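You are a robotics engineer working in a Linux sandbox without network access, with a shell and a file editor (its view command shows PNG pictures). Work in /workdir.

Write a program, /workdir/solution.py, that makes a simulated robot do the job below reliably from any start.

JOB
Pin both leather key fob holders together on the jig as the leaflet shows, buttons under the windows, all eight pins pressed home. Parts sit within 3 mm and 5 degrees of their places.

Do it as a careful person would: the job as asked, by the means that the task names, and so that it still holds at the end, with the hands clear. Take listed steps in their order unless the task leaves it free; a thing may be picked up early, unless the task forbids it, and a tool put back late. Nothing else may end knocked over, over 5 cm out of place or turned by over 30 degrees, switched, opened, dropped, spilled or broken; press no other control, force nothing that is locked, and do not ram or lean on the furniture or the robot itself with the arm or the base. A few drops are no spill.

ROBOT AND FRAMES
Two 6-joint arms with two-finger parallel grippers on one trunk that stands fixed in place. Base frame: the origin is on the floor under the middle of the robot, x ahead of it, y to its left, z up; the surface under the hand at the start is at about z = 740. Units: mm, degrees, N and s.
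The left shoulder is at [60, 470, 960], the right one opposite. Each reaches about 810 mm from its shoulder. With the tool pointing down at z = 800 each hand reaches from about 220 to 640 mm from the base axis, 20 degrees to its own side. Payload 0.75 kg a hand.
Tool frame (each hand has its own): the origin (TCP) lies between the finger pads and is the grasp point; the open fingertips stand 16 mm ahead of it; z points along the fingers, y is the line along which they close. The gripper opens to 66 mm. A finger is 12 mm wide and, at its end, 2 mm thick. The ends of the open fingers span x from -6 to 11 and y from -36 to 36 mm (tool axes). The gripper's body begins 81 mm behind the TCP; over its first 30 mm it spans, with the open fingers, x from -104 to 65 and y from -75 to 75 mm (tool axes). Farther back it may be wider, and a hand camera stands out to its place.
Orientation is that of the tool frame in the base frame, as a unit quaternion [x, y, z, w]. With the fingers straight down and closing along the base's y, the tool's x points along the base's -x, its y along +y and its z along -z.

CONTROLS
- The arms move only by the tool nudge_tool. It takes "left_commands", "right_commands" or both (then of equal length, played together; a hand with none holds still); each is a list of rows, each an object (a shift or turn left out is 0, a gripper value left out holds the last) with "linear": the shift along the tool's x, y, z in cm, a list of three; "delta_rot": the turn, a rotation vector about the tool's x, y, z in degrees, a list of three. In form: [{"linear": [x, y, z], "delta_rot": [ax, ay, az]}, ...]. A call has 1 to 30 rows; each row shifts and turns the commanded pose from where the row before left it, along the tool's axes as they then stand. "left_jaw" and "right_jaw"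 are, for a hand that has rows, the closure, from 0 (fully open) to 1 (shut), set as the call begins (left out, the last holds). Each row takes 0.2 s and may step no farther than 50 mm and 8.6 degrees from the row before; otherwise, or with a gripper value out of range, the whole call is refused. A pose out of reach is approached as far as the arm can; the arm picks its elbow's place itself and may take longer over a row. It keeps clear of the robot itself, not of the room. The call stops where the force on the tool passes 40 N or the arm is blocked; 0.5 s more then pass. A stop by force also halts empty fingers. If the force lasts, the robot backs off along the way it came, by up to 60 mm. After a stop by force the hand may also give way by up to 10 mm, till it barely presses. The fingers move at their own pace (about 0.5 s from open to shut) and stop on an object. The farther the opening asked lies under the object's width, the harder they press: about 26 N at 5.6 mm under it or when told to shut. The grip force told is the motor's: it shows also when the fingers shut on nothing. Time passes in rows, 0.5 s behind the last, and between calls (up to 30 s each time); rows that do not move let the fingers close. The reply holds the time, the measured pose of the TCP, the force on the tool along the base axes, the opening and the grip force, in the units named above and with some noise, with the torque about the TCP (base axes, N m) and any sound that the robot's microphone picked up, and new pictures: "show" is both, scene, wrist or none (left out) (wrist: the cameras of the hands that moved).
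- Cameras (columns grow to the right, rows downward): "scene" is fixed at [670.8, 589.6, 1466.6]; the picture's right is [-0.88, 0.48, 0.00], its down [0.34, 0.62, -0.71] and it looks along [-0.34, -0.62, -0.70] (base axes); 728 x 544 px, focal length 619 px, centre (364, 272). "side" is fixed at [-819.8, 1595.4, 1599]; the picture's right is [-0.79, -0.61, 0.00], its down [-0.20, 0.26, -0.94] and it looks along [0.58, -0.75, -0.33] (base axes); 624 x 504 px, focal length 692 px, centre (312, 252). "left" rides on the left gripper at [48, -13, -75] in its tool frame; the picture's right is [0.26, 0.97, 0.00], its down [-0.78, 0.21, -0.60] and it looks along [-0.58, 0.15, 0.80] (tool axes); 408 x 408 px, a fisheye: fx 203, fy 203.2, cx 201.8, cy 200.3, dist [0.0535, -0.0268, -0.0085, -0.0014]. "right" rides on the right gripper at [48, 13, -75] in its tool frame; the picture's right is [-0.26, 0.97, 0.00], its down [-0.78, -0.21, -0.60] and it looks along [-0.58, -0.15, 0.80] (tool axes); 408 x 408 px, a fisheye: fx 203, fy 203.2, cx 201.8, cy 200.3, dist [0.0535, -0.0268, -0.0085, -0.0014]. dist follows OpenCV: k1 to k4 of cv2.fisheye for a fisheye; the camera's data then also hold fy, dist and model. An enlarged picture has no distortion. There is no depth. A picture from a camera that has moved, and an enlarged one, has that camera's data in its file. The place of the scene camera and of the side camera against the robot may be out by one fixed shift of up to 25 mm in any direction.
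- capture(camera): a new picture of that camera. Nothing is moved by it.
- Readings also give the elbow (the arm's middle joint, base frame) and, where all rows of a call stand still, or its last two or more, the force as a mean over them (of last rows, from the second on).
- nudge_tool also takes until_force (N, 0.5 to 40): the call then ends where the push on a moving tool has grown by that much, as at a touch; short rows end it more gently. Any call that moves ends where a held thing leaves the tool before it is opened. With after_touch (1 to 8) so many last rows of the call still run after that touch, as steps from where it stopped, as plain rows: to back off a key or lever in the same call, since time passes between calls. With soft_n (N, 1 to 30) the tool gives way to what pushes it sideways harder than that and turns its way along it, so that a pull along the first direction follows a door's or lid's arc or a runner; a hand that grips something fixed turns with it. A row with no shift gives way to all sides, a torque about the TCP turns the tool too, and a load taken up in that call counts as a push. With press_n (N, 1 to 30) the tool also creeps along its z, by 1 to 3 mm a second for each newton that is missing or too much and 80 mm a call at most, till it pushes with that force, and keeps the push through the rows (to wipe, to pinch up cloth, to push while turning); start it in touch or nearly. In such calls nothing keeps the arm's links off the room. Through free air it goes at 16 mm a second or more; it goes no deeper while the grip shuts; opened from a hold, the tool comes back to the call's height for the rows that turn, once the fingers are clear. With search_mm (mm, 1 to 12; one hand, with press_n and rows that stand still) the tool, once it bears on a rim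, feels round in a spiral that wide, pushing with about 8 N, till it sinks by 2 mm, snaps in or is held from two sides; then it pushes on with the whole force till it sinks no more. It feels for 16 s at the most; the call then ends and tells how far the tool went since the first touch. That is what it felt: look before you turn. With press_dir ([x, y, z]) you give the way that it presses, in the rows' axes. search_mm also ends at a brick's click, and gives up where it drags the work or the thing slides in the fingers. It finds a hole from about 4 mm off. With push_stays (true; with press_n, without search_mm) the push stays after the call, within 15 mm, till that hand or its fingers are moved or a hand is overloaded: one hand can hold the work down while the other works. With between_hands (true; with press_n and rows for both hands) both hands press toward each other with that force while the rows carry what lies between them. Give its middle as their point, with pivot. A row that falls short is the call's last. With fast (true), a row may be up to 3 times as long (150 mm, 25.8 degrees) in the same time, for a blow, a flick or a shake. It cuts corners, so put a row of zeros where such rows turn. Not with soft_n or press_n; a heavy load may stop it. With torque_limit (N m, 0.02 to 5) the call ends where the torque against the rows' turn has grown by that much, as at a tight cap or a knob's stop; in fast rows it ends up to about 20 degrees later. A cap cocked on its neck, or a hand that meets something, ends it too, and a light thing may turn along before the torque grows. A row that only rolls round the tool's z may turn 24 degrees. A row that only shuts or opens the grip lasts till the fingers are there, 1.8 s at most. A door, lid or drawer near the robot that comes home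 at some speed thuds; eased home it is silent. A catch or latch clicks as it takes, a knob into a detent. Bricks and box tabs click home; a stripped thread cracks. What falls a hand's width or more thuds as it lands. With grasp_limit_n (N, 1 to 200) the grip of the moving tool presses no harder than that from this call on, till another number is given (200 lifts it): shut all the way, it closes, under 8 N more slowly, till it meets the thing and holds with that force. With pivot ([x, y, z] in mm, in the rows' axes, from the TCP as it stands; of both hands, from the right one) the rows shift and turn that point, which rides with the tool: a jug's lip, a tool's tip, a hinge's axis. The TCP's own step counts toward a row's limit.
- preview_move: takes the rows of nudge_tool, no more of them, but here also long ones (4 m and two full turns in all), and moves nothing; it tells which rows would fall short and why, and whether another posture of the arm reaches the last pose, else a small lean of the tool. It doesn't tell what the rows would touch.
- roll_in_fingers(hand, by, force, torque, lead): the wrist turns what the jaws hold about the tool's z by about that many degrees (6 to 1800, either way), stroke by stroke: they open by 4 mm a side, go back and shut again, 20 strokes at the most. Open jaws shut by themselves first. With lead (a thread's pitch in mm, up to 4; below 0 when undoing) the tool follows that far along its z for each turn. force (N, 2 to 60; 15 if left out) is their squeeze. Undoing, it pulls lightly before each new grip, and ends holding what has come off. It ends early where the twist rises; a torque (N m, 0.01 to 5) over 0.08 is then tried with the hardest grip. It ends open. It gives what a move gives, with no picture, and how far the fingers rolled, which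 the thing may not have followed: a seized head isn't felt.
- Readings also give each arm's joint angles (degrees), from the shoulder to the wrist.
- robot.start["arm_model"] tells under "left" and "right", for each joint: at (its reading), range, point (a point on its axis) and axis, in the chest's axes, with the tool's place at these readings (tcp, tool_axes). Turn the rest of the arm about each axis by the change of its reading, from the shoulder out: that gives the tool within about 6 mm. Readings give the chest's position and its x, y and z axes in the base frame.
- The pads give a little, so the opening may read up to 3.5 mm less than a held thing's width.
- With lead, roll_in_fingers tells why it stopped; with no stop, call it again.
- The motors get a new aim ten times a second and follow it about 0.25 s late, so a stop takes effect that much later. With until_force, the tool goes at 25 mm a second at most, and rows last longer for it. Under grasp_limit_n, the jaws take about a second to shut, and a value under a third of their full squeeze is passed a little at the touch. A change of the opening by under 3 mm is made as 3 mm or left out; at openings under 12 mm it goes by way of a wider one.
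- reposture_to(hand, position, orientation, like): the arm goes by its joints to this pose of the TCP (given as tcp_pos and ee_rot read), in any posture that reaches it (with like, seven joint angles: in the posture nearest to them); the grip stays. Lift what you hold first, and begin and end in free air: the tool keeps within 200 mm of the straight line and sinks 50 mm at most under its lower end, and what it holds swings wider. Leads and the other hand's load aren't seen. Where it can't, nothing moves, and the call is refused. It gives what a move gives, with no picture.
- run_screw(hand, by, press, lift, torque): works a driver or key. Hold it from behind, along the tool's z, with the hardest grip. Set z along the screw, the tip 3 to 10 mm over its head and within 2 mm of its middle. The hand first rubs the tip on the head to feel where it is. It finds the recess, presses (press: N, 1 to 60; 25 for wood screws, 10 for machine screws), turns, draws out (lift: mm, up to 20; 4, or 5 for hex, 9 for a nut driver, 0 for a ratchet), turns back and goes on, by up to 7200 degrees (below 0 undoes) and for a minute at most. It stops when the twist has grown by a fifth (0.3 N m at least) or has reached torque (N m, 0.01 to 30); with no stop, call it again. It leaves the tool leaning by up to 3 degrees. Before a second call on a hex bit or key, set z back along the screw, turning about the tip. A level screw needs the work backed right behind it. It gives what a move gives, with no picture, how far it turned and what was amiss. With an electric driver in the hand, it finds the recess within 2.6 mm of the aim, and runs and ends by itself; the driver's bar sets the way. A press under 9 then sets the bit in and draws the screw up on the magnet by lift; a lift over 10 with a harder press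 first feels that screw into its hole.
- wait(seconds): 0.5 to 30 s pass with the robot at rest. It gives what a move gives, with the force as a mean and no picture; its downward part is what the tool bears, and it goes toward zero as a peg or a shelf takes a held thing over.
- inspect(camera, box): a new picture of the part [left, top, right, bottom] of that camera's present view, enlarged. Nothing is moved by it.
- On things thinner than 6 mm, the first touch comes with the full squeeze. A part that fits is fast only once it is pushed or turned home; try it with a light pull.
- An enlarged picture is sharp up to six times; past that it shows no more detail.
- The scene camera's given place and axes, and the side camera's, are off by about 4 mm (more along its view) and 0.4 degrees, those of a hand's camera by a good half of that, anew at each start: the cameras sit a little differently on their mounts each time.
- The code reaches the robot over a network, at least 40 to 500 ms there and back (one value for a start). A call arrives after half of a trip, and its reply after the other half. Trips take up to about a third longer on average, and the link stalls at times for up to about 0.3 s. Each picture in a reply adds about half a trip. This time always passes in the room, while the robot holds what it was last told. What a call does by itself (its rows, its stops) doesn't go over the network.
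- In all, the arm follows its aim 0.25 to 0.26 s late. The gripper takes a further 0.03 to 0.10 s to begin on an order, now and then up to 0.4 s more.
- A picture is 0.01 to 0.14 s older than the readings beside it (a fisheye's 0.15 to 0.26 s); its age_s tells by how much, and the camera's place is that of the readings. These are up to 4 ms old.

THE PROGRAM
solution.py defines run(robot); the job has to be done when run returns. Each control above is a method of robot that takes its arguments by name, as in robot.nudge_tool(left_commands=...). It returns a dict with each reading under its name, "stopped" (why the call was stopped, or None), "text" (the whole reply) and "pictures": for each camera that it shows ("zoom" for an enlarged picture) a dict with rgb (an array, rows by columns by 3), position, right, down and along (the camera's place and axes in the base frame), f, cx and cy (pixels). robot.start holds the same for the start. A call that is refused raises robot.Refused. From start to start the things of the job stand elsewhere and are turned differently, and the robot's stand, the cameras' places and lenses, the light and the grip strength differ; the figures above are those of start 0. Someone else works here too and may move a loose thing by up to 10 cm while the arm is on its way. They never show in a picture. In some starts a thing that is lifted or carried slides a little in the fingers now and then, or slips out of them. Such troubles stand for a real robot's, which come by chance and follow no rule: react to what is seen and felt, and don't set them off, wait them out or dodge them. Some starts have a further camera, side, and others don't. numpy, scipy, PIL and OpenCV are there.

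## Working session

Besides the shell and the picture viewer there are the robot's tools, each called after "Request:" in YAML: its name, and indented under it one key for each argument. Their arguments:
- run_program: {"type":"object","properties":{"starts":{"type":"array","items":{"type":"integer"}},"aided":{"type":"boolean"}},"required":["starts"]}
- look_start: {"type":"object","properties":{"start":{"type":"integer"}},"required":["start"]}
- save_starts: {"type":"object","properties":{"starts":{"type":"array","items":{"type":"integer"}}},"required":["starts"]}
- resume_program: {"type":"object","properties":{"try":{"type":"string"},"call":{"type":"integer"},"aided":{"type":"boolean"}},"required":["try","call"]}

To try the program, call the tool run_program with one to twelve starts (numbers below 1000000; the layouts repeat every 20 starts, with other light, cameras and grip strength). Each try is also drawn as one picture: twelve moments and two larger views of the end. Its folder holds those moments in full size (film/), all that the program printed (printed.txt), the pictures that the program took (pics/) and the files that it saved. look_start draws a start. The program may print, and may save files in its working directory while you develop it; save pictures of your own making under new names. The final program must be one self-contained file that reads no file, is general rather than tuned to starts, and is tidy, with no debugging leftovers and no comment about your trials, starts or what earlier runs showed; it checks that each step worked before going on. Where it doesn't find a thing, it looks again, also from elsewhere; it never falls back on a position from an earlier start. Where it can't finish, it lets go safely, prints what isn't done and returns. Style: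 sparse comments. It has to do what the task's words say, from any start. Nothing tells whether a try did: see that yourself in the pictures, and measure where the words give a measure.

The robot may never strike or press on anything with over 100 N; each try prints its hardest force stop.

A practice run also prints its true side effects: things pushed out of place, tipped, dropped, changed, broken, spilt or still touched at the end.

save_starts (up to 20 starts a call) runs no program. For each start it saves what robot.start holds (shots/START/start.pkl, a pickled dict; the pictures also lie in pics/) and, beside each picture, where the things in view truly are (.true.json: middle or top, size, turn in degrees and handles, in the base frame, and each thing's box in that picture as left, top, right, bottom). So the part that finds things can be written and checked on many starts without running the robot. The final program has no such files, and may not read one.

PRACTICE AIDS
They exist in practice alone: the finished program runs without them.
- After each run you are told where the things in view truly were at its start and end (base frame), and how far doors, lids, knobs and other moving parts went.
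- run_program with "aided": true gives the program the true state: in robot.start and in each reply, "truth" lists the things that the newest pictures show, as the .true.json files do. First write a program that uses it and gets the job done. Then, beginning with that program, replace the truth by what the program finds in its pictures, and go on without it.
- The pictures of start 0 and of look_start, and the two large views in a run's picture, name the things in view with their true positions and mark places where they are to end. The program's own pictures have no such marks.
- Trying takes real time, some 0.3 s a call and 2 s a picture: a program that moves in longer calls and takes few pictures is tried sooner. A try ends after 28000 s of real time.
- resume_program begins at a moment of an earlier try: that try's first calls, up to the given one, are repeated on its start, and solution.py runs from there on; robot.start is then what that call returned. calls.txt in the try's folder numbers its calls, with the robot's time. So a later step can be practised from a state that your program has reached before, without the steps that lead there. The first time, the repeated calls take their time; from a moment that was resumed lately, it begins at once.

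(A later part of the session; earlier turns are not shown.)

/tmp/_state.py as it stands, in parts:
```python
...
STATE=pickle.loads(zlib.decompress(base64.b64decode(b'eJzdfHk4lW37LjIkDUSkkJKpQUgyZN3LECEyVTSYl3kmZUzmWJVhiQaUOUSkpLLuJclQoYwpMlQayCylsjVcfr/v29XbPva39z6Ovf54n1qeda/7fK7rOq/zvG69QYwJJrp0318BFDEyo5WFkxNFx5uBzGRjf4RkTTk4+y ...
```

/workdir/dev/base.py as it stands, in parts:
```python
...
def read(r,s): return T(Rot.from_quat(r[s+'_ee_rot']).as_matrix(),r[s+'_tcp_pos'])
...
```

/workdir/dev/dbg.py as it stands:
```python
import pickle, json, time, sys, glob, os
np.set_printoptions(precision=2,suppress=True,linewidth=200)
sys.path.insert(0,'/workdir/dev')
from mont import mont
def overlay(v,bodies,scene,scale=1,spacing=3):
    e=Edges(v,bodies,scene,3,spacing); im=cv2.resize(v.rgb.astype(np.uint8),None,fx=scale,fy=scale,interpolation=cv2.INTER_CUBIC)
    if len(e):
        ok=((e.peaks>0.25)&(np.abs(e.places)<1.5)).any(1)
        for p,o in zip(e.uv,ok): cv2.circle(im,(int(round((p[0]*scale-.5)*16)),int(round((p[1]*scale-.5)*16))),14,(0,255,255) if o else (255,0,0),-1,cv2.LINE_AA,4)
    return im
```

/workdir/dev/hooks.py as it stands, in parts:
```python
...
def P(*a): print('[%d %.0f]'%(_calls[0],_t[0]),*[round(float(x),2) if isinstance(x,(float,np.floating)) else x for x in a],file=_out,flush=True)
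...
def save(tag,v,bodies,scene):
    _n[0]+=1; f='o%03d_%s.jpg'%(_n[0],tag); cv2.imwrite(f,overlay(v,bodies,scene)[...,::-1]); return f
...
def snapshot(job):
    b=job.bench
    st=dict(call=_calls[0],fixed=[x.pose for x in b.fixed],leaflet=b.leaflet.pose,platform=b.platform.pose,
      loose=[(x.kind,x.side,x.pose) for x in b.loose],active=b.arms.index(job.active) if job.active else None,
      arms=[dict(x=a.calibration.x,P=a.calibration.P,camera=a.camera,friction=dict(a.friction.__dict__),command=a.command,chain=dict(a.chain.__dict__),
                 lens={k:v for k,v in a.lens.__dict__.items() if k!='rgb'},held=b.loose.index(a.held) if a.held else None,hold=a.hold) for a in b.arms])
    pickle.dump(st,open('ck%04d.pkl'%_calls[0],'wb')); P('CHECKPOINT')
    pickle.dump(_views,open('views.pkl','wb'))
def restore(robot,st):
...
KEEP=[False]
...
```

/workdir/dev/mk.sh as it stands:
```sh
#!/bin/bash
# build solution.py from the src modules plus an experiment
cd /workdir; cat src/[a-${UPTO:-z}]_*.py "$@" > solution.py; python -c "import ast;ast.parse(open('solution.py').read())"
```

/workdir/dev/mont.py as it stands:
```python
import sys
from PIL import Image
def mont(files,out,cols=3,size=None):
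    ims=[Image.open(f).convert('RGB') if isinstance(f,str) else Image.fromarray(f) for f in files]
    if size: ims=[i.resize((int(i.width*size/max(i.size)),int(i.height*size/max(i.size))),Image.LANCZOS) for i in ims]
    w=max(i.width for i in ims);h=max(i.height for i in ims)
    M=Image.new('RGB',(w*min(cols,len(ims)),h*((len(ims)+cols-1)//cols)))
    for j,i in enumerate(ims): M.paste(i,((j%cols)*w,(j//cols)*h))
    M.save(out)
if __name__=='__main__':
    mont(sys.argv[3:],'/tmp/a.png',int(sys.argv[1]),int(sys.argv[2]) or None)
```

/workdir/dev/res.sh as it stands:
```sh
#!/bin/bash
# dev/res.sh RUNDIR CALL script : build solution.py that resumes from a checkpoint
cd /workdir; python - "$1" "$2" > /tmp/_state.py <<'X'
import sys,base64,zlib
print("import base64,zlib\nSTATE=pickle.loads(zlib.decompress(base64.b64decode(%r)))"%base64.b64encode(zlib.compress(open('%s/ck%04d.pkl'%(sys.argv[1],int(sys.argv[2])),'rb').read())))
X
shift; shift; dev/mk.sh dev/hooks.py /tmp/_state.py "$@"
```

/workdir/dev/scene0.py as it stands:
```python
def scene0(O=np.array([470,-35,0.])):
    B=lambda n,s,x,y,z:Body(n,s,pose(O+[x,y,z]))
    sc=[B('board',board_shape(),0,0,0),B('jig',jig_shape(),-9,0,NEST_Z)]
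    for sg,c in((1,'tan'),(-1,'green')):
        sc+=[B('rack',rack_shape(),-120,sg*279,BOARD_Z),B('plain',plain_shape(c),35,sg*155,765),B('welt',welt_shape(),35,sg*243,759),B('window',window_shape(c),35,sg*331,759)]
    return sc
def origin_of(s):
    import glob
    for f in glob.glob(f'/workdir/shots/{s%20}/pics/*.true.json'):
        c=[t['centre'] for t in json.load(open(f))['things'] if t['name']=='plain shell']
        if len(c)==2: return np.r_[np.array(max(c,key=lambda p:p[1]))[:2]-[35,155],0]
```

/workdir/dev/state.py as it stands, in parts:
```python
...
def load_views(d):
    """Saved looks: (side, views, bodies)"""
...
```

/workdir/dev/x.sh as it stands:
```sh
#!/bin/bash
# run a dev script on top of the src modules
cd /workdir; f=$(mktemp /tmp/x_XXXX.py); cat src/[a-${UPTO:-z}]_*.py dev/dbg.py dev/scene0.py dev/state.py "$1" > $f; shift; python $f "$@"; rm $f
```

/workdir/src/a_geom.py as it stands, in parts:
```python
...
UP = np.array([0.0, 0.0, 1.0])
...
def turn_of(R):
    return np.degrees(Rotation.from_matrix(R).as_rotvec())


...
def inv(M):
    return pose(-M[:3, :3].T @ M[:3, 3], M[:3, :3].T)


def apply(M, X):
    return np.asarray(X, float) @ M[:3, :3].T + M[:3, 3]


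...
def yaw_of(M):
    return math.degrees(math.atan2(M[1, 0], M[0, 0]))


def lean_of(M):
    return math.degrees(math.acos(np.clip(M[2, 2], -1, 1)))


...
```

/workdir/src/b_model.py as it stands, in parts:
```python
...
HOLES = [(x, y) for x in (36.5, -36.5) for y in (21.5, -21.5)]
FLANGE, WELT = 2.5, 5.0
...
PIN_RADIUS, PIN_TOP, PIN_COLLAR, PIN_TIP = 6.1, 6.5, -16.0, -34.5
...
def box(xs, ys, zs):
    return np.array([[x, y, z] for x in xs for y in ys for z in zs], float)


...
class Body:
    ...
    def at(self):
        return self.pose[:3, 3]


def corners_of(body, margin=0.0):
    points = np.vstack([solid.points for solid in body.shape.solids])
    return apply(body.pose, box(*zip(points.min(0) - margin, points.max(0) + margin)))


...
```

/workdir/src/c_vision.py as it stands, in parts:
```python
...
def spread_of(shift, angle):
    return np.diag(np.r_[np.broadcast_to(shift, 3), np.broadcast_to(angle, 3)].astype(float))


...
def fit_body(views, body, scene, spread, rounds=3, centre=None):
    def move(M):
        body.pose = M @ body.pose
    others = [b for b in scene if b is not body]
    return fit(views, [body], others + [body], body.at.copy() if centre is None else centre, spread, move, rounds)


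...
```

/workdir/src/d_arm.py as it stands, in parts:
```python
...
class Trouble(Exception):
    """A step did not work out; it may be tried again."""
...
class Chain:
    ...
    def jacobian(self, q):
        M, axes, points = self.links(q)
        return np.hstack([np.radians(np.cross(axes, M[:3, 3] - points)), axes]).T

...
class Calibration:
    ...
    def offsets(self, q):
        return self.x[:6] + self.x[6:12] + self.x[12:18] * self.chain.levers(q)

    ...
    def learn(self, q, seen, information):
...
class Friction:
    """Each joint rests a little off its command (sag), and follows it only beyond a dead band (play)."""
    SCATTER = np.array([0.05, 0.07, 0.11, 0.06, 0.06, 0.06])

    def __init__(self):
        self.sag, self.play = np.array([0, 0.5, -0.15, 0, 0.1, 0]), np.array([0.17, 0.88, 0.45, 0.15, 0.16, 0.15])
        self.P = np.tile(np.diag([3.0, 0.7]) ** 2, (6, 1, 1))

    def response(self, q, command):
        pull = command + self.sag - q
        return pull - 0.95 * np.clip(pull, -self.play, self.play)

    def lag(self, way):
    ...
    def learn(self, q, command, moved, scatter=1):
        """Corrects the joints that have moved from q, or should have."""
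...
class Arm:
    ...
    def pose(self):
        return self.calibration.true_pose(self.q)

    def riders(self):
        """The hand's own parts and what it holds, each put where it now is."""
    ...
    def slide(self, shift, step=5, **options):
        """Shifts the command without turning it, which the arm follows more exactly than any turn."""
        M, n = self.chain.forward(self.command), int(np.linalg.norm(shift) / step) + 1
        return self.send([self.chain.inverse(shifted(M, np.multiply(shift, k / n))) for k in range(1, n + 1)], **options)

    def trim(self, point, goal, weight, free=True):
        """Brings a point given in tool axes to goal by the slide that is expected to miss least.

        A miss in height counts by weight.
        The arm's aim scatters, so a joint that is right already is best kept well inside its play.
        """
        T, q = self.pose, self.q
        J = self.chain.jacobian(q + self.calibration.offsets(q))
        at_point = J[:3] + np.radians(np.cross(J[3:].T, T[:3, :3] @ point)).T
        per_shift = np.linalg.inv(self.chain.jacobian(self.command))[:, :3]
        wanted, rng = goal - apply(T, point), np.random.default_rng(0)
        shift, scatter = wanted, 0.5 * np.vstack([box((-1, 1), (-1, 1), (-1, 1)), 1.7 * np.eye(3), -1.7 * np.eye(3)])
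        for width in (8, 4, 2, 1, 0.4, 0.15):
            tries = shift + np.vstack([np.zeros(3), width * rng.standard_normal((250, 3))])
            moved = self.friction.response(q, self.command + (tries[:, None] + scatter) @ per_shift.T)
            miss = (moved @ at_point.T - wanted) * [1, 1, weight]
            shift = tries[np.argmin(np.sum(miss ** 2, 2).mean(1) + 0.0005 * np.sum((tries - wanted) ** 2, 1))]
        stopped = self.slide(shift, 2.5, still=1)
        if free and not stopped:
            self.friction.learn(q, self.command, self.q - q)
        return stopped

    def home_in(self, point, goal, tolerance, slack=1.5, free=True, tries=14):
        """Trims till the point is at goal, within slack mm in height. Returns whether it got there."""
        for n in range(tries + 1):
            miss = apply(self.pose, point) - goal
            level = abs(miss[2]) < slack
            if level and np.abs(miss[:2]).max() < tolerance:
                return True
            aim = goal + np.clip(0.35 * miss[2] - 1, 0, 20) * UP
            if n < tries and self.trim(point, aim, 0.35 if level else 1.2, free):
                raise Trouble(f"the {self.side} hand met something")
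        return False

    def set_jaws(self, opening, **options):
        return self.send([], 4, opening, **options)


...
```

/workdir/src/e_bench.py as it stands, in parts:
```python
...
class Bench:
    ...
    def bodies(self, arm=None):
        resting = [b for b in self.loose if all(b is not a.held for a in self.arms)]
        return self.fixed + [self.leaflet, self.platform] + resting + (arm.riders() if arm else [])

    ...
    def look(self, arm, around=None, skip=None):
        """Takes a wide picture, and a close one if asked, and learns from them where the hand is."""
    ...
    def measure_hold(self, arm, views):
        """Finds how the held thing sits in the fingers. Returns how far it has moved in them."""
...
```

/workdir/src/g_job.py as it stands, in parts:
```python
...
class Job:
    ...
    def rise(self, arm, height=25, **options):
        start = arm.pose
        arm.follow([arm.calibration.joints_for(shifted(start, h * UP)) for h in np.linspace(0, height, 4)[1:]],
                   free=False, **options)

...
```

View /tmp/a.png

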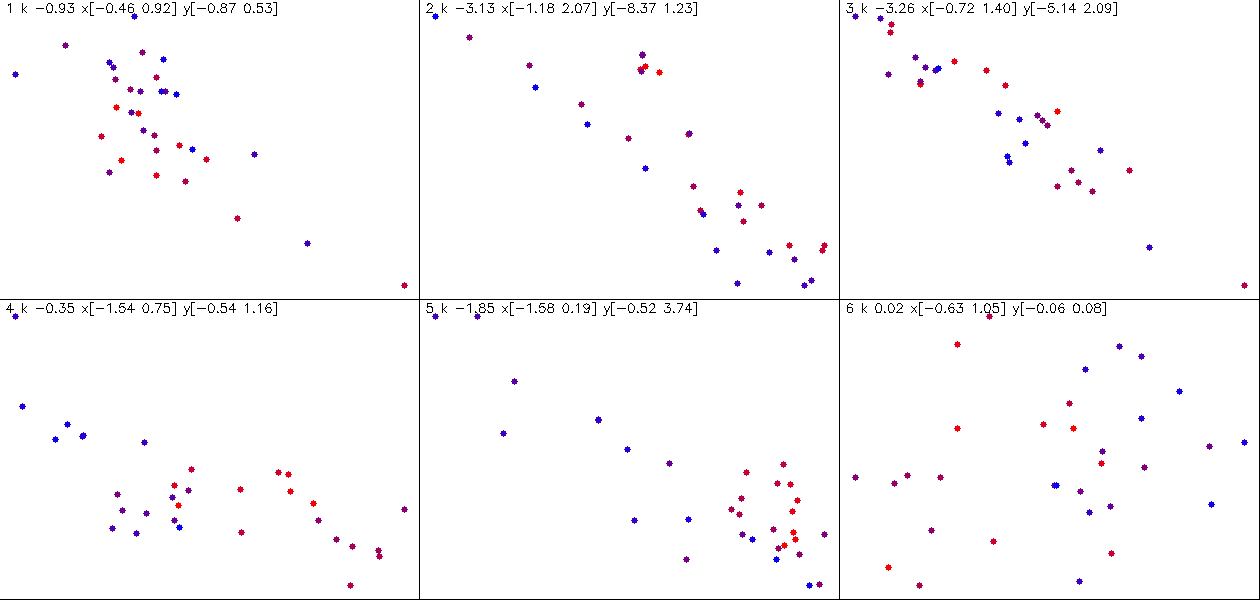

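```bash
cd /workdir; awk '($1>=609 && $1<=622)||($1>=674 && $1<=687)' runs/027_start1/joints.txt | sed 's/ q \[.*sag/ sag/; s/ play.*p \[/ p [/' | cut -c1-250; python - <<'X'
import numpy as np
np.set_printoptions(precision=2,suppress=True,linewidth=200)
D=np.loadtxt('runs/030_start1/wrench.txt')
for r in D[17:]: print(int(r[0]),r[8:14]-r[2:8],r[20:26],r[14:17],r[17:20]/1000)
print(D[20,2:8])
X
```

```text
609 r 2 dc [ 0.06  0.81 -0.93  0.21  0.03 -0.21] dq [ 0.01  0.47 -0.25  0.28  0.05 -0.29] lag [-0.14 -0.5   0.43 -0.07  0.03  0.06] sag [-0.12  0.34 -0.05  0.02 -0.13 -0.06] p [ 0.02 -0.19 -3.61]
610 r 2 dc [-0.06  0.42 -0.18 -0.36 -0.03  0.4 ] dq [-0.01  0.23 -0.19 -0.01 -0.04 -0.03] lag [-0.08 -0.68  0.42  0.27  0.01 -0.37] sag [-0.12  0.34 -0.05  0.02 -0.13 -0.06] p [ 0.27  0.5  -1.31]
614 r 2 dc [-0.02  0.49 -0.3  -0.27 -0.    0.32] dq [-0.12  0.35 -0.41 -0.26  0.08  0.02] lag [-0.19 -0.78  0.25  0.27  0.09 -0.67] sag [-0.12  0.34 -0.05  0.02 -0.13 -0.06] p [ 2.01  0.37 -0.63]
615 r 4 dc [ 0.06  0.39  1.12 -1.89  0.18  2.45] dq [-0.08  0.31  0.3  -2.41  0.25  2.81] lag [-0.34 -0.87 -0.57 -0.25  0.16 -0.31] sag [-0.12  0.34 -0.05  0.02 -0.13 -0.06] p [ 1.03  0.03 -1.04]
619 r 3 dc [-0.45  0.75 -1.73  0.9  -0.41 -1.55] dq [-0.06  0.97 -1.04  1.22 -0.13 -1.81] lag [ 0.07 -0.64  0.15  0.07  0.48 -0.49] sag [-0.12  0.34 -0.05  0.02 -0.13 -0.06] p [ 1.47  1.06 -5.74]
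620 r 2 dc [ 0.22  0.46 -0.26 -0.08  0.17  0.3 ] dq [-0.05  0.16 -0.24 -0.01  0.    0.04] lag [-0.19 -0.94  0.18  0.13  0.32 -0.75] sag [-0.12  0.34 -0.05  0.02 -0.13 -0.06] p [ 0.9   0.42 -0.19]
621 r 3 dc [-0.03  0.25  1.09 -1.74  0.12  2.18] dq [-0.17  0.25  0.17 -1.98  0.09  2.11] lag [-0.33 -0.94 -0.74 -0.1   0.28 -0.82] sag [-0.12  0.34 -0.05  0.02 -0.13 -0.06] p [ 1.58 -0.1  -0.6 ]
622 r 2 dc [ 0.05  0.32 -1.17  1.12 -0.06 -1.38] dq [-0.01  0.36 -0.58  0.77  0.06 -0.85] lag [-0.39 -0.9  -0.16 -0.46  0.4  -0.29] sag [-0.12  0.34 -0.05  0.02 -0.13 -0.06] p [ 1.07  0.64 -1.23]
674 r 3 dc [-0.09  0.97 -0.36 -0.99 -0.28  1.09] dq [-0.01  0.47 -0.26 -0.56 -0.01  0.53] lag [-0.   -0.37  0.04  0.45  0.34 -0.54] sag [-0.02  0.5  -0.22  0.21  0.1  -0.19] p [ 0.75  0.45 -2.74]
675 r 4 dc [-0.02  0.16  1.38 -2.56 -0.51  2.93] dq [ 0.02  0.08  0.54 -3.16 -0.41  3.26] lag [ 0.05 -0.45 -0.8  -0.14  0.43 -0.2 ] sag [-0.02  0.5  -0.22  0.21  0.1  -0.19] p [ 0.39  0.57 -0.41]
679 r 2 dc [-0.01  0.31  0.   -0.53 -0.1   0.61] dq [-0.01 -0.01  0.05 -0.25 -0.07  0.26] lag [ 0.03 -0.8  -0.68  0.05  0.36 -0.53] sag [-0.02  0.5  -0.22  0.21  0.1  -0.19] p [0.06 0.09 0.08]
680 r 2 dc [-0.01  0.31  0.03 -0.58 -0.1   0.66] dq [-0.01  0.08  0.01 -0.62 -0.01  0.75] lag [ 0.03 -1.02 -0.71  0.01  0.46 -0.44] sag [-0.02  0.5  -0.22  0.21  0.1  -0.19] p [ 0.44  0.12 -0.14]
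684 r 2 dc [-0.01  0.58 -1.38  1.37  0.23 -1.58] dq [-0.19  0.48 -0.99  1.11  0.03 -1.48] lag [-0.14 -1.12 -0.3  -0.39  0.24 -0.28] sag [-0.02  0.5  -0.22  0.21  0.1  -0.19] p [ 2.96  1.21 -0.15]
685 r 4 dc [ 0.17  0.31  1.   -2.21 -0.25  2.65] dq [ 0.05  0.11  0.33 -2.35 -0.01  2.72] lag [-0.26 -1.32 -0.97 -0.53  0.48 -0.2 ] sag [-0.02  0.5  -0.22  0.21  0.1  -0.19] p [ 0.48  0.08 -0.26]
686 r 1 dc [ 0.02  0.26  0.03 -0.5  -0.06  0.58] dq [-0.02 -0.01  0.08 -0.36 -0.12  0.35] lag [-0.3  -1.59 -0.92 -0.4   0.42 -0.44] sag [-0.02  0.5  -0.22  0.21  0.1  -0.19] p [ 0.04  0.1  -0.03]
687 r 1 dc [-0.01  0.23 -0.01 -0.38 -0.06  0.43] dq [ 0.01  0.07  0.   -0.5   0.03  0.42] lag [-0.28 -1.74 -0.91 -0.52  0.51 -0.45] sag [-0.02  0.5  -0.22  0.21  0.1  -0.19] p [ 0.27  0.13 -0.13]
653 [-0.12  0.54  0.27 -0.53 -0.44  0.34] [-0.28 -0.73 -0.58  0.06 -0.1  -0.01] [ 0.9 -0.3  1.4] [-0.04  0.05  0.04]
654 [ 0.07  0.55 -0.54 -0.91 -0.18  0.9 ] [ 0.14 -0.12  0.52 -0.07  0.28  0.01] [-1.9 -0.6  1. ] [ 0.   -0.04 -0.04]
655 [-0.01  0.94 -0.39 -0.6  -0.52  0.44] [ 0.14 -2.94  0.99 -0.13  1.41  0.01] [-7.56 -3.73  9.82] [-0.05  0.01 -0.01]
656 [-0.    1.35 -0.33 -0.77 -0.84  0.47] [-0.07 -5.52  0.72 -0.09  2.09 -0.02] [-10.51  -5.97  16.96] [-0.06  0.07  0.06]
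657 [-0.04  1.82 -0.28 -0.62 -1.22  0.23] [ 0.03 -7.43  0.62  0.02  2.71 -0.01] [-13.17  -7.2   22.33] [-0.04  0.1   0.07]
658 [-0.11  1.96 -0.72 -0.97 -1.39  0.6 ] [ 0.26 -8.19  2.09 -0.18  3.74  0.06] [-18.95  -9.61  26.5 ] [-0.03  0.12  0.01]
659 [ 0.39  1.9  -0.58 -0.83 -1.58  0.51] [-0.19 -8.37  2.02 -0.21  3.73  0.06] [-18.69 -10.65  26.92] [0.03 0.2  0.06]
660 [ 0.57  1.34  0.62 -0.78 -1.27  0.33] [-0.65 -8.27 -1.5   0.36  1.89 -0.05] [-7.62 -6.09 21.81] [0.03 0.17 0.18]
661 [-0.46  1.17  0.88 -1.54 -0.67  0.38] [ 0.22 -7.12 -4.11  1.16  0.51 -0.02] [ 1.18  1.05 14.73] [0.12 0.02 0.05]
662 [-0.12  1.6   0.06 -1.14 -0.84  0.36] [ 0.28 -7.19 -0.53  0.4   2.1   0.05] [-9.75 -4.47 19.84] [ 0.    0.03 -0.04]
663 [-0.03  1.06  0.18 -1.14 -0.71  0.6 ] [ 0.53 -5.83 -0.67  0.41  1.64  0.03] [-7.4  -2.63 15.73] [-0.02 -0.01 -0.04]
664 [ 0.06  0.57  0.12 -1.5  -0.43  1.05] [ 0.14 -4.18 -1.83  0.59  0.53  0.01] [-1.1  -0.24  9.4 ] [ 0.08  0.   -0.01]
665 [ 0.07  0.09  0.21 -1.23 -0.14  0.77] [ 0.3  -2.62 -1.33  0.47  0.22  0.04] [-0.4   0.72  5.56] [ 0.02 -0.07 -0.09]
666 [ 0.17 -0.34  0.11 -1.31  0.12  0.9 ] [-0.17 -1.32 -1.67  0.38 -0.52 -0.02] [2.84 1.3  1.31] [ 0.   -0.14 -0.07]
667 [ 0.11 -1.18 -0.26 -0.58 -0.03  0.23] [ 0.12  1.23  0.69 -0.17 -0.11 -0.01] [-0.2  0.3 -2.8] [-0.02 -0.09 -0.05]
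[16.06 47.12 92.66 53.13 38.8  75.85]
```

```bash
cd /workdir; grep -h "RESULT" runs/026_start{1,3,4}/dbg.txt | cut -c1-110; grep -n "PICK.*tan window" -A32 runs/026_start1/dbg.txt | grep -v "  reg" | tail -16 | cut -c1-150
```

```text
[125 179] RESULT tan plain shell [-0.09  0.12 -0.14  0.6   0.15 -0.01] 0.95/534 o046_result.jpg
[210 296] RESULT green plain shell [ 0.55 -0.17 -0.01 -0.35  0.01  0.56] 0.98/549 o058_result.jpg
[256 366] RESULT black remote [-0.65  0.93 -0.39  0.32  0.08 -0.31] 0.93/333 o070_result.jpg
[305 437] RESULT blue remote [ 0.36 -0.72 -0.47 -0.73 -0.69 -0.05] 0.99/350 o085_result.jpg
[387 549] RESULT brown welt [-1.12  1.14  0.08  0.27 -0.43 -0.06] 0.86/427 o097_result.jpg
[435 620] RESULT brown welt [-0.15  0.23 -0.05 -0.04 -0.    0.25] 0.73/401 o112_result.jpg
[503 719] RESULT tan window shell [ 0.6   0.71  0.43  0.22 -0.49  0.23] 0.94/474 o124_result.jpg
[562 802] RESULT green window shell [ 0.17 -0.38  0.39 -0.28 -0.35  0.04] 0.94/470 o136_result.jpg
[148 226] RESULT tan plain shell [ 0.68  0.02  2.04  0.58 -2.5  -0.07] 0.88/508 o054_result.jpg
[219 328] RESULT green plain shell [ 0.14 -0.05 -0.4  -0.2   0.03 -0.16] 0.91/518 o069_result.jpg
[276 403] RESULT blue remote [-0.35  0.64 -0.03 -0.09 -0.42 -0.08] 0.85/304 o084_result.jpg
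[332 483] RESULT brown welt [ 0.28  0.78 -0.14  0.13 -0.25  0.17] 0.77/398 o099_result.jpg
[396 581] RESULT brown welt [ 0.56 -0.05  0.14 -0.12 -0.39 -0.49] 0.83/408 o111_result.jpg
[452 661] RESULT tan window shell [ 0.32  0.88  0.37  0.52 -0.17  0.12] 0.95/432 o123_result.jpg
[538 781] RESULT green window shell [ 1.07 -0.12  0.64 -0.38 -0.43 -0.19] 0.92/449 o135_result.jpg
[138 176] RESULT tan plain shell [-0.5   0.58  1.98  0.44  3.07  0.22] 0.89/525 o052_result.jpg
[230 284] RESULT green plain shell [0.41 0.41 2.11 3.9  0.01 0.14] 0.94/546 o067_result.jpg
[273 342] RESULT brown welt [-1.02  1.45 -0.19 -0.02 -0.27 -0.46] 0.76/414 o082_result.jpg
[312 396] RESULT brown welt [ 1.07  0.86  0.18 -0.08 -0.11 -0.27] 0.78/400 o094_result.jpg
[352 452] RESULT tan window shell [ 0.11  0.08  0.3   0.43 -0.23 -0.16] 0.90/406 o106_result.jpg
[389 500] RESULT green window shell [ 0.01 -0.36  0.3   0.35  0.32 -0.64] 0.79/382 o118_result.jpg
217-[467 675]   home_in (0.7,) [1.91 1.69 9.32] -> [0.4  0.27 0.47] 6 calls True dF [-3.8  6.7  1.3]
219-[470 676]   hold moved [ 0.03 -0.01 -0.19 -0.   -0.21  0.04] 0.91/363 gap 40.5 o121_hold.jpg
220-[470 676]   sharp [ 0.14  0.13  0.28 -0.01 -0.01  0.04] 0.88/247
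221-[470 676]   hold moved [ 0.    0.    0.    0.   -0.01  0.  ] 0.91/363 gap 40.5 o122_hold.jpg
222-[479 688]   home_in (0.3, 0.8) [0.52 0.52 2.03] -> [-0.01  0.16  0.71] 9 calls True dF [ 0.95 -3.21 -0.4 ]
223-[484 694]   home_in (1.2, 0.8, False, 5) [-0.01  0.16  7.91] -> [0.07 0.02 0.88] 5 calls False dF [-3.1  6.5  2.5]
224-[487 699]   home_in (0.3, 0.8) [ 0.07  0.02 -6.32] -> [-0.03 -0.01 -0.31] 3 calls True dF [ 1.6 -2.5 -2.4]
225-[492 705]   home_in (1.2, 0.8, False, 5) [-0.03 -0.01  6.89] -> [0.26 0.1  0.86] 5 calls False dF [1.1 0.3 0.6]
226-[495 710]   home_in (0.3, 0.8) [ 0.26  0.1  -6.34] -> [ 0.18 -0.13  0.6 ] 3 calls True dF [ 2.  -3.8 -0.8]
227-[498 715]   home_in (1.2, 0.8, False, 5) [ 0.18 -0.13  7.8 ] -> [0.44 0.38 0.27] 3 calls True dF [-1.8  1.2 -0.9]
228-[499 716]   jaws 55.5 55.4 0.2
230-[503 719]   sharp [ 0.31  0.2   0.2   0.02 -0.03  0.02] 0.92/220
231-[503 719] RESULT tan window shell [ 0.6   0.71  0.43  0.22 -0.49  0.23] 0.94/474 o124_result.jpg
232-[503 719] PICK right green window shell at [  35. -331.  759.] rot [0. 0. 0.] head 0 tilt 20 camz 0.3 width [41.5] [55.5] cost [0.83]
234-[510 739]   refit [ 0.02 -0.31  0.22 -0.01 -0.12  0.  ] 0.83/368 o126_refit.jpg
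235-[518 751]   home_in (1.2,) [-1.73  4.63 11.66] -> [ 0.27  0.32 -0.11] 8 calls True dF [ 2.51  0.77 -0.13]
```

```bash
cd /workdir; python dev/mont.py 3 480 runs/026_start1/o097_result.jpg runs/026_start1/o124_result.jpg runs/026_start1/o136_result.jpg; cat > /tmp/t2.py <<'X'
np.set_printoptions(precision=2,suppress=True,linewidth=200)
for r,vs,sc in load_views('runs/027_start1'):
    if r['call'] in (567,581,586,635,651,656):
        w=[b for b in sc if b.kind=='window shell' and b.side==1][0]; jig=sc[1]
        f=fit_body(vs,w,sc,spread_of([1.5,1.5,.2],[.3,.3,2]),4); M=inv(jig.pose)@w.pose
        print(r['call'],M[:3,3],turn_of(M[:3,:3]),f.share,f.count,yaw_of(jig.pose))
X
dev/x.sh /tmp/t2.py
```

```text
567 [ 0.61 56.71  9.13] [ 0.22 -0.49  0.23] 0.0 0 0.11949235140595169
581 [ 0.19 56.42  9.12] [ 0.21 -0.48  0.03] 0.9444444444444444 17 0.11949235140595169
586 [ 0.37 56.36  9.13] [ 0.21 -0.49  0.45] 0.9666666666666667 29 0.11949235140595169
635 [ 0.61 56.71  9.13] [ 0.22 -0.49  0.23] 0.0 0 0.11949235140595169
651 [ 0.35 56.25  9.13] [ 0.22 -0.52  0.97] 0.6266666666666667 47 0.11949235140595169
656 [ 0.6  56.39  9.13] [ 0.22 -0.5   0.72] 0.6938775510204082 34 0.11949235140595169
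```

View /tmp/a.png

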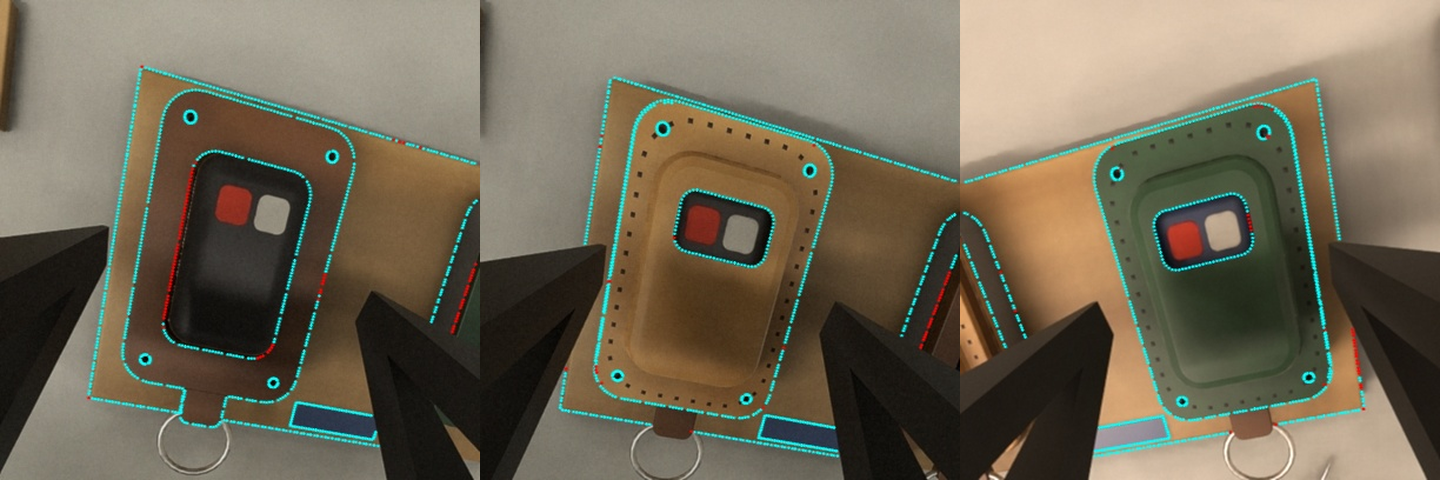

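```bash
cd /workdir; python - <<'X'
p='src/d_arm.py'; s=open(p).read()
old=s[s.index("    def trim("):s.index("    def home_in(")]
new='''    def trim(self, point, goal, weight, push=None):
        """Brings a point given in tool axes to goal by the slide that is expected to miss least.

        The arm's aim scatters, so a joint that is right already is best kept well inside its play.
        A miss in height counts by weight; push is the force expected from below, where there may be a touch.
        """
        T, q = self.pose, self.q
        J = self.chain.jacobian(q + self.calibration.offsets(q))
        at_point = J[:3] + np.radians(np.cross(J[3:].T, T[:3, :3] @ point)).T
        per_shift = np.linalg.inv(self.chain.jacobian(self.command))[:, :3]
        loaded = self.command + np.degrees(at_point[2]) * (push or 0) / Friction.STIFFNESS
        wanted, rng = goal - apply(T, point), np.random.default_rng(0)
        shift, scatter = wanted, 0.5 * np.vstack([box((-1, 1), (-1, 1), (-1, 1)), 1.7 * np.eye(3), -1.7 * np.eye(3)])
        for width in (8, 4, 2, 1, 0.4, 0.15):
            tries = shift + np.vstack([np.zeros(3), width * rng.standard_normal((250, 3))])
            moved = self.friction.response(q, loaded + (tries[:, None] + scatter) @ per_shift.T)
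            miss = (moved @ at_point.T - wanted) * [1, 1, weight]
            shift = tries[np.argmin(np.sum(miss ** 2, 2).mean(1) + 0.0005 * np.sum((tries - wanted) ** 2, 1))]
        if self.slide(shift, 2.5, still=1 if push is None else 3):
            raise Trouble(f"the {self.side} hand met something")
        if push is None:
            self.friction.learn(q, self.command, self.q - q)

'''
s=s.replace(old,new)
s=s.replace('''def home_in(self, point, goal, tolerance, slack=1.5, free=True, tries=14):''','''def home_in(self, point, goal, tolerance, slack=1.5, push=None, tries=14):''')
s=s.replace('''            if n < tries and self.trim(point, aim, 0.35 if level else 1.2, free):
                raise Trouble(f"the {self.side} hand met something")
''','''            if n < tries:
                self.trim(point, aim, 0.35 if level else 1.2, push)
''')
s=s.replace('''    SCATTER = np.array([0.05, 0.07, 0.11, 0.06, 0.06, 0.06])
''','''    SCATTER = np.array([0.05, 0.07, 0.11, 0.06, 0.06, 0.06])
    STIFFNESS = np.array([3000, 4700, 3900, 2700, 2700, 2700])  # N mm for each degree
''')
open(p,'w').write(s)
X
cat > dev/e_pin2.py <<'X'
TIP=np.array([0,0,PIN_TIP])
def run(robot):
    job=restore(robot,STATE); b=job.bench; KEEP[0]=True
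    try:
        arm=job.active; pin=arm.held; arm.riders()
        homes=[(s,b.parts['window shell',s].pose@pose([hx,hy,FLANGE-PIN_COLLAR])) for hx,hy in HOLES for s in (1,-1)]
        side,home=min(homes,key=lambda h:math.dist(h[1][:2,3],pin.at[:2])); shell=b.parts['window shell',side]; mouth=apply(home,[0,0,PIN_COLLAR])
        def see():
            views=b.look(arm,lambda:np.vstack([corners_of(arm.riders()[-1],3),apply(home,box((-12,12),(-12,12),[PIN_COLLAR]))]))
            b.measure_hold(arm,views); b.measure_hold(arm,views)
            P('  seen',apply(arm.pose@arm.hold,TIP)-mouth,'lean',lean_of(arm.pose@arm.hold))
        see()
        tip=apply(arm.hold,TIP)
        arm.home_in(tip,mouth+1.5*UP,0.4,0.8)
        f0=arm.force; force=0; n=0
        while force<31 and n<30:
            here=apply(arm.pose,tip); n+=1
            arm.trim(tip,np.r_[mouth[:2],here[2]-2.5],1,force)
            new=apply(arm.pose,tip)
            P('DOWN',force,new-mouth,'dF',arm.force-f0)
            force=force+1.5+0.1*force if here[2]-new[2]<1 else force
            if n==10: see(); snapshot(job)
        see()
        arm.trim(tip,apply(arm.pose,tip),1,0); P('relax',apply(arm.pose,tip)-mouth,'dF',arm.force-f0)
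        arm.trim(tip,apply(arm.pose,tip),1,0); P('relax',apply(arm.pose,tip)-mouth,'dF',arm.force-f0)
        arm.set_jaws(20); arm.riders(); arm.held=None
        job.rise(arm,20)
        views=b.look(arm,corners_of(pin,6),pin)
        P(save('result',views[1],[pin,shell],b.bodies(arm)))
        snapshot(job)
    except Exception: P(traceback.format_exc())
X
dev/res.sh runs/027_start1 603 dev/e_pin2.py
```

```text
(no output)
```

Request:
resume_program:
  try: "runs/027_start1"
  call: 603
  aided: true

```text
start 1: the program ran to its end; ended at 904 s after 25 calls; force stops 0; side effects: fob dome green is still touched; fob pin green is still touched; picture: runs/031_start1/film.png
truly, at the start (base frame, mm): plain shell middle [505.0, 120.0, 763.0], turned 0.0 degrees; car remote middle [407.0, 118.0, 761.0], turned 128.0 degrees; ring welt middle [488.0, 208.0, 761.0], turned 0.0 degrees; window shell middle [505.0, 296.0, 765.0], turned 0.0 degrees; plain shell middle [505.0, -190.0, 763.0], turned 0.0 degrees; car remote middle [370.0, -185.0, 761.0], turned 0.0 degrees; ring welt middle [489.0, -278.0, 761.0], turned 0.0 degrees; window shell middle [505.0, -366.0, 765.0], turned 0.0 degrees; stitching pin middle [325.0, -29.0, 758.0], turned 43.0 degrees; stitching pin middle [295.0, -31.0, 746.0], turned 76.0 degrees; stitching pin middle [377.0, 297.0, 758.0], turned -39.0 degrees; stitching pin middle [321.0, 257.0, 758.0], turned -34.0 degrees; stitching pin middle [350.0, -106.0, 758.0], turned 59.0 degrees; stitching pin middle [347.0, -221.0, 758.0], turned 72.0 degrees; stitching pin middle [377.0, -224.0, 758.0], turned 66.0 degrees; stitching pin middle [295.0, -311.0, 750.0], turned -36.0 degrees
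truly, at the end (base frame, mm): plain shell middle [461.0, 21.0, 783.0], turned 0.0 degrees; car remote middle [461.0, 21.0, 791.0], turned 1.0 degrees; ring welt middle [445.0, 22.0, 790.0], turned 0.0 degrees; window shell middle [461.0, 21.0, 798.0], turned 1.0 degrees; plain shell middle [461.0, -91.0, 783.0], turned -1.0 degrees; car remote middle [461.0, -92.0, 790.0], turned -3.0 degrees; ring welt middle [444.0, -92.0, 789.0], turned -2.0 degrees; window shell middle [462.0, -92.0, 798.0], turned -4.0 degrees; stitching pin middle [325.0, -29.0, 758.0], turned 43.0 degrees; stitching pin middle [295.0, -31.0, 746.0], turned 76.0 degrees; stitching pin middle [377.0, 297.0, 758.0], turned -39.0 degrees; stitching pin middle [321.0, 257.0, 758.0], turned -34.0 degrees; stitching pin middle [495.0, -66.0, 810.0], turned -149.0 degrees; stitching pin middle [347.0, -221.0, 758.0], turned 72.0 degrees; stitching pin middle [377.0, -224.0, 758.0], turned 66.0 degrees; stitching pin middle [294.0, -310.0, 750.0], turned -41.0 degrees
```

```bash
cd /workdir; cut -c1-150 runs/031_start1/dbg.txt | grep -v "  reg"; cd runs/031_start1;  python ../../dev/mont.py 3 400 $(ls o*hold.jpg | sed -n '4p;6p') o*result.jpg
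```

```text
[606 864]   hold moved [-0.57 -0.12  0.79 -0.14  0.23  0.13] 0.64/72 gap 10.5 o002_hold.jpg
[606 864]   hold moved [-0.1  -0.04  0.23 -0.12 -0.19  0.06] 0.63/71 gap 10.5 o003_hold.jpg
[606 864]   seen [0.4  0.28 2.18] lean 0.22
[607 866]   home_in (0.4, 0.8) [0.4  0.28 0.68] -> [ 0.13 -0.27  0.38] 1 calls True dF [ 0.65 -0.09 -0.04]
[608 869] DOWN 0 [0.72 1.7  0.81] dF [-0.28  1.01  3.67]
[609 871] DOWN 0 [0.58 1.4  0.65] dF [-0.46  0.38  2.94]
[610 873] DOWN 1.5 [0.97 2.13 0.69] dF [-0.21  0.91  6.09]
[611 875] DOWN 3.15 [0.64 1.78 0.63] dF [0.56 1.42 5.16]
[612 878] DOWN 4.97 [0.69 1.68 0.63] dF [0.78 2.62 8.57]
[613 880] DOWN 6.96 [0.33 1.45 0.55] dF [1.05 2.06 7.75]
[614 882] DOWN 9.16 [0.28 1.64 0.55] dF [-0.09  1.65 14.08]
[615 884] DOWN 11.57 [-0.21  1.33  0.38] dF [ 0.12  1.14 13.73]
[616 886] DOWN 14.23 [-1.16  0.91  0.18] dF [ 0.73  2.08 11.33]
[617 889] DOWN 17.15 [-1.71  0.85  0.05] dF [-0.39  2.01 19.38]
[620 890]   hold moved [ 0.84 -0.18  0.62  0.01  4.6   0.24] 0.70/76 gap 10.5 o005_hold.jpg
[620 890]   hold moved [ 0.1   0.03 -0.24  0.06  0.25  0.05] 0.69/77 gap 10.5 o006_hold.jpg
[620 890]   seen [0.75 2.42 0.12] lean 8.9
[620 890] CHECKPOINT
[621 893] DOWN 20.37 [-10.04   1.4  -18.6 ] dF [-6.42 -2.27 17.73]
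[622 896] DOWN 20.37 [ -4.31   4.57 -20.19] dF [-6.41 -3.04 25.59]
[623 898] DOWN 20.37 [ -3.82   4.77 -20.15] dF [-4.37 -1.88 26.27]
[624 900] DOWN 23.91 [ -3.12   5.49 -19.67] dF [ 0.87  4.34 26.97]
[625 902] DOWN 27.8 [ -3.12   4.78 -19.74] dF [ 4.16  6.93 28.58]
[628 903]   hold moved [0. 0. 0. 0. 0. 0.] 0.42/46 gap 10.5 o008_hold.jpg
[628 903] Traceback (most recent call last):
  File "solution.py", line 1622, in run
    see()
    ~~~^^
  File "solution.py", line 1609, in see
    b.measure_hold(arm,views); b.measure_hold(arm,views)
    ~~~~~~~~~~~~~~^^^^^^^^^^^
  File "solution.py", line 1489, in <lambda>
    old=getattr(cls,name); setattr(cls,name,lambda *a,**k:f(old,*a,**k)); return f
                                                          ~^^^^^^^^^^^^
  File "solution.py", line 1528, in _
    try: old(self,arm,views)
         ~~~^^^^^^^^^^^^^^^^
  File "solution.py", line 1121, in measure_hold
    raise Trouble(f"the {body} can't be made out in the fingers")
<run_path>.Trouble: the brass pin can't be made out in the fingers
Traceback (most recent call last):
  File "/workdir/runs/031_start1/../../dev/mont.py", line 11, in <module>
    mont(sys.argv[3:],'/tmp/a.png',int(sys.argv[1]),int(sys.argv[2]) or None)
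    ~~~~^^^^^^^^^^^^^^^^^^^^^^^^^^^^^^^^^^^^^^^^^^^^^^^^^^^^^^^^^^^^^^^^^^^^^
  File "/workdir/runs/031_start1/../../dev/mont.py", line 4, in mont
    ims=[Image.open(f).convert('RGB') if isinstance(f,str) else Image.fromarray(f) for f in files]
         ~~~~~~~~~~^^^
FileNotFoundError: [Errno 2] No such file or directory: 'o*result.jpg'
```

View /tmp/a.png

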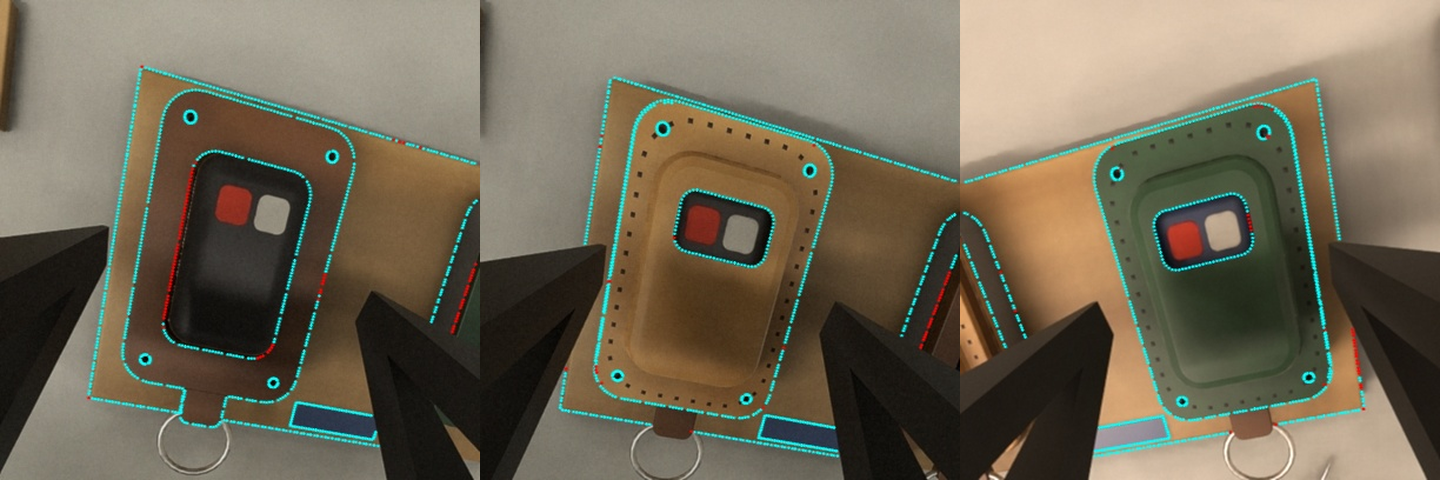

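```bash
cd /workdir; grep -v creep runs/031_start1/joints.txt | head -4 | cut -c1-300;  awk '($1>=587 && $1<=608)' runs/027_start1/joints.txt | sed 's/ q \[.*sag/ sag/; s/ play.*p \[/ p [/' | cut -c1-250
```

```text
607 r 1 dc [ 0.1  -0.22 -0.12  0.51  0.07 -0.55] dq [-0.01 -0.02 -0.07  0.59  0.   -0.61] lag [-0.16  0.86  0.16  0.01  0.03  0.  ] q [ 53.  51.  83. -91.  38. -60.] sag [-0.11  0.36 -0.03 -0.01 -0.1  -0.01] play [0.11 0.8  0.4  0.18 0.23 0.23] p [-0.15 -0.41 -0.25]
608 r 8 dc [-0.11  1.56  1.51 -4.03  0.06  5.01] dq [-0.01  0.26  0.71 -3.78  0.    4.51] lag [-0.06 -0.44 -0.64  0.26 -0.02 -0.49] q [ 53.  52.  83. -94.  38. -56.] sag [-0.11  0.36 -0.03  0.04 -0.1  -0.05] play [0.11 0.8  0.4  0.17 0.23 0.21] p [-0.    1.02 -1.32]
609 r 3 dc [ 0.07 -0.32 -0.87  1.58 -0.03 -1.94] dq [ 0.03  0.03 -0.32  1.18  0.02 -1.44] lag [-0.1  -0.1  -0.08 -0.15  0.03  0.01] q [ 53.  52.  83. -93.  38. -57.] sag [-0.11  0.36 -0.03  0.04 -0.1  -0.05] play [0.11 0.8  0.4  0.17 0.23 0.21] p [ 0.02  0.03 -0.08]
610 r 5 dc [-0.16  0.6   1.25 -2.49  0.03  3.01] dq [-0.03  0.05  0.52 -2.31  0.07  2.65] lag [ 0.03 -0.65 -0.8   0.03  0.07 -0.36] q [ 53.  52.  84. -95.  38. -54.] sag [-0.11  0.36 -0.03  0.04 -0.1  -0.05] play [0.11 0.8  0.4  0.17 0.23 0.21] p [ 0.    0.2  -0.12]
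587 r 4 dc [-0.1   0.26  1.23 -1.99  0.02  2.43] dq [ 0.01  0.14  0.72 -2.11 -0.01  2.58] lag [-0.12 -0.48 -0.2  -0.27 -0.02  0.26] sag [-0.17  0.32  0.03 -0.3  -0.06  0.2 ] p [-1.26 -0.61 -2.59]
588 r 3 dc [ 0.06  0.09 -1.12  1.36 -0.02 -1.67] dq [-0.03  0.22 -0.47  1.04 -0.01 -1.32] lag [-0.21 -0.36  0.44 -0.59 -0.    0.6 ] sag [-0.17  0.3   0.08 -0.33 -0.06  0.27] p [ 0.79  0.14 -0.9 ]
589 r 2 dc [-0.11 -0.05  0.57 -0.75 -0.04  0.86] dq [ 0.02  0.01 -0.05 -0.26 -0.04  0.35] lag [-0.09 -0.29 -0.19 -0.1   0.01  0.09] sag [-0.17  0.33  0.08 -0.39 -0.06  0.36] p [0.14 0.78 0.49]
590 r 2 dc [ 0.04 -0.45 -0.05  0.69  0.   -0.83] dq [-0.01  0.02  0.02  0.11  0.01 -0.11] lag [-0.15  0.18 -0.11 -0.67  0.01  0.81] sag [-0.17  0.33  0.08 -0.35 -0.06  0.34] p [-0.08 -0.4  -0.5 ]
591 r 6 dc [ 0.19 -0.9  -1.46  3.18  0.08 -3.86] dq [ 0.14 -0.08 -0.91  3.41  0.02 -4.19] lag [-0.2   1.    0.45 -0.45 -0.04  0.48] sag [-0.17  0.33  0.08 -0.39 -0.06  0.42] p [-0.29  0.94  1.23]
592 r 1 dc [-0.21 -0.03  0.17 -0.32 -0.16  0.22] dq [ 0.02  0.01 -0.05 -0.15  0.04  0.05] lag [ 0.03  1.04  0.23 -0.28  0.16  0.31] sag [-0.13  0.33  0.09 -0.35 -0.06  0.36] p [0.19 0.42 0.49]
593 r 2 dc [-0.   -0.14  0.89 -0.97  0.01  1.23] dq [-0.04 -0.05  0.2  -0.53 -0.06  0.74] lag [-0.01  1.13 -0.47  0.16  0.09 -0.17] sag [-0.13  0.33  0.09 -0.38 -0.06  0.38] p [ 0.03 -0.32  0.04]
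594 r 2 dc [ 0.03  0.03 -0.75  0.95  0.02 -1.17] dq [ 0.01 -0.03  0.    0.69  0.04 -0.8 ] lag [-0.03  1.07  0.28 -0.1   0.11  0.2 ] sag [-0.12  0.36  0.01 -0.28 -0.1   0.29] p [-0.5  -0.8  -0.65]
595 r 1 dc [-0.05  0.23  0.04 -0.39 -0.03  0.44] dq [-0.01 -0.02 -0.03 -0.04 -0.02 -0.05] lag [ 0.01  0.82  0.21  0.25  0.13 -0.29] sag [-0.12  0.36  0.01 -0.18 -0.1   0.2 ] p [0.18 0.2  0.4 ]
596 r 1 dc [ 0.05 -0.06 -0.01  0.12  0.04 -0.11] dq [ 0.01 -0.03 -0.04  0.03  0.01  0.04] lag [-0.04  0.85  0.18  0.15  0.1  -0.14] sag [-0.12  0.36  0.01 -0.12 -0.1   0.14] p [0.11 0.21 0.52]
597 r 1 dc [-0.05 -0.13 -0.02  0.16 -0.04 -0.24] dq [ 0.   -0.01 -0.03 -0.   -0.   -0.01] lag [ 0.01  0.96  0.17 -0.01  0.13  0.09] sag [-0.12  0.36  0.01 -0.11 -0.1   0.13] p [0.09 0.19 0.3 ]
598 r 3 dc [-0.03  0.22  1.08 -1.7   0.    2.12] dq [-0.04  0.02  0.44 -1.4   0.01  1.71] lag [ 0.01  0.77 -0.46  0.29  0.14 -0.33] sag [-0.12  0.36  0.01 -0.11 -0.1   0.13] p [-0.17 -0.61 -0.76]
599 r 2 dc [ 0.04  0.45 -0.66  0.3   0.02 -0.34] dq [-0.01 -0.03 -0.04 -0.01 -0.04  0.01] lag [-0.04  0.28  0.16 -0.02  0.08  0.02] sag [-0.11  0.36 -0.03 -0.05 -0.1   0.07] p [0.18 0.3  0.5 ]
600 r 2 dc [ 0.01 -0.45 -0.06  0.67 -0.   -0.84] dq [ 0.    0.   -0.04  0.6   0.02 -0.82] lag [-0.05  0.74  0.18 -0.1   0.1   0.04] sag [-0.11  0.36 -0.03 -0.05 -0.1   0.07] p [-0.32 -0.59 -0.66]
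604 r 1 dc [ 0.01  0.25 -0.07 -0.22  0.01  0.29] dq [ 0.02 -0.07 -0.01  0.    0.    0.  ] lag [-0.04  0.4   0.19  0.16  0.1  -0.23] sag [-0.11  0.36 -0.03 -0.01 -0.1  -0.01] p [0.01 0.32 0.81]
605 r 2 dc [ 0.1  -0.59 -0.04  0.88  0.06 -1.03] dq [ 0.   -0.01 -0.04  0.5   0.01 -0.51] lag [-0.14  0.97  0.19 -0.22  0.04  0.29] sag [-0.11  0.36 -0.03 -0.01 -0.1  -0.01] p [-0.25 -0.41 -0.36]
606 r 1 dc [-0.16  0.08  0.04 -0.26 -0.12  0.19] dq [-0.   -0.04  0.    0.   -0.03  0.01] lag [0.03 0.86 0.16 0.04 0.14 0.12] sag [-0.11  0.36 -0.03 -0.02 -0.1   0.02] p [-0.    0.11  0.3 ]
607 r 8 dc [-0.08  1.44  1.4  -3.73  0.07  4.65] dq [-0.13  0.15  0.78 -3.52 -0.06  4.17] lag [-0.02 -0.43 -0.46  0.25  0.   -0.37] sag [-0.11  0.36 -0.03 -0.02 -0.1   0.02] p [ 0.46 -0.1  -1.08]
608 r 2 dc [ 0.08 -0.27 -0.15  0.6   0.02 -0.7 ] dq [ 0.01  0.    0.05  0.21  0.03 -0.19] lag [-0.08 -0.16 -0.26 -0.14  0.01  0.14] sag [-0.12  0.34 -0.05  0.02 -0.13 -0.04] p [-0.35 -0.49 -0.59]
```

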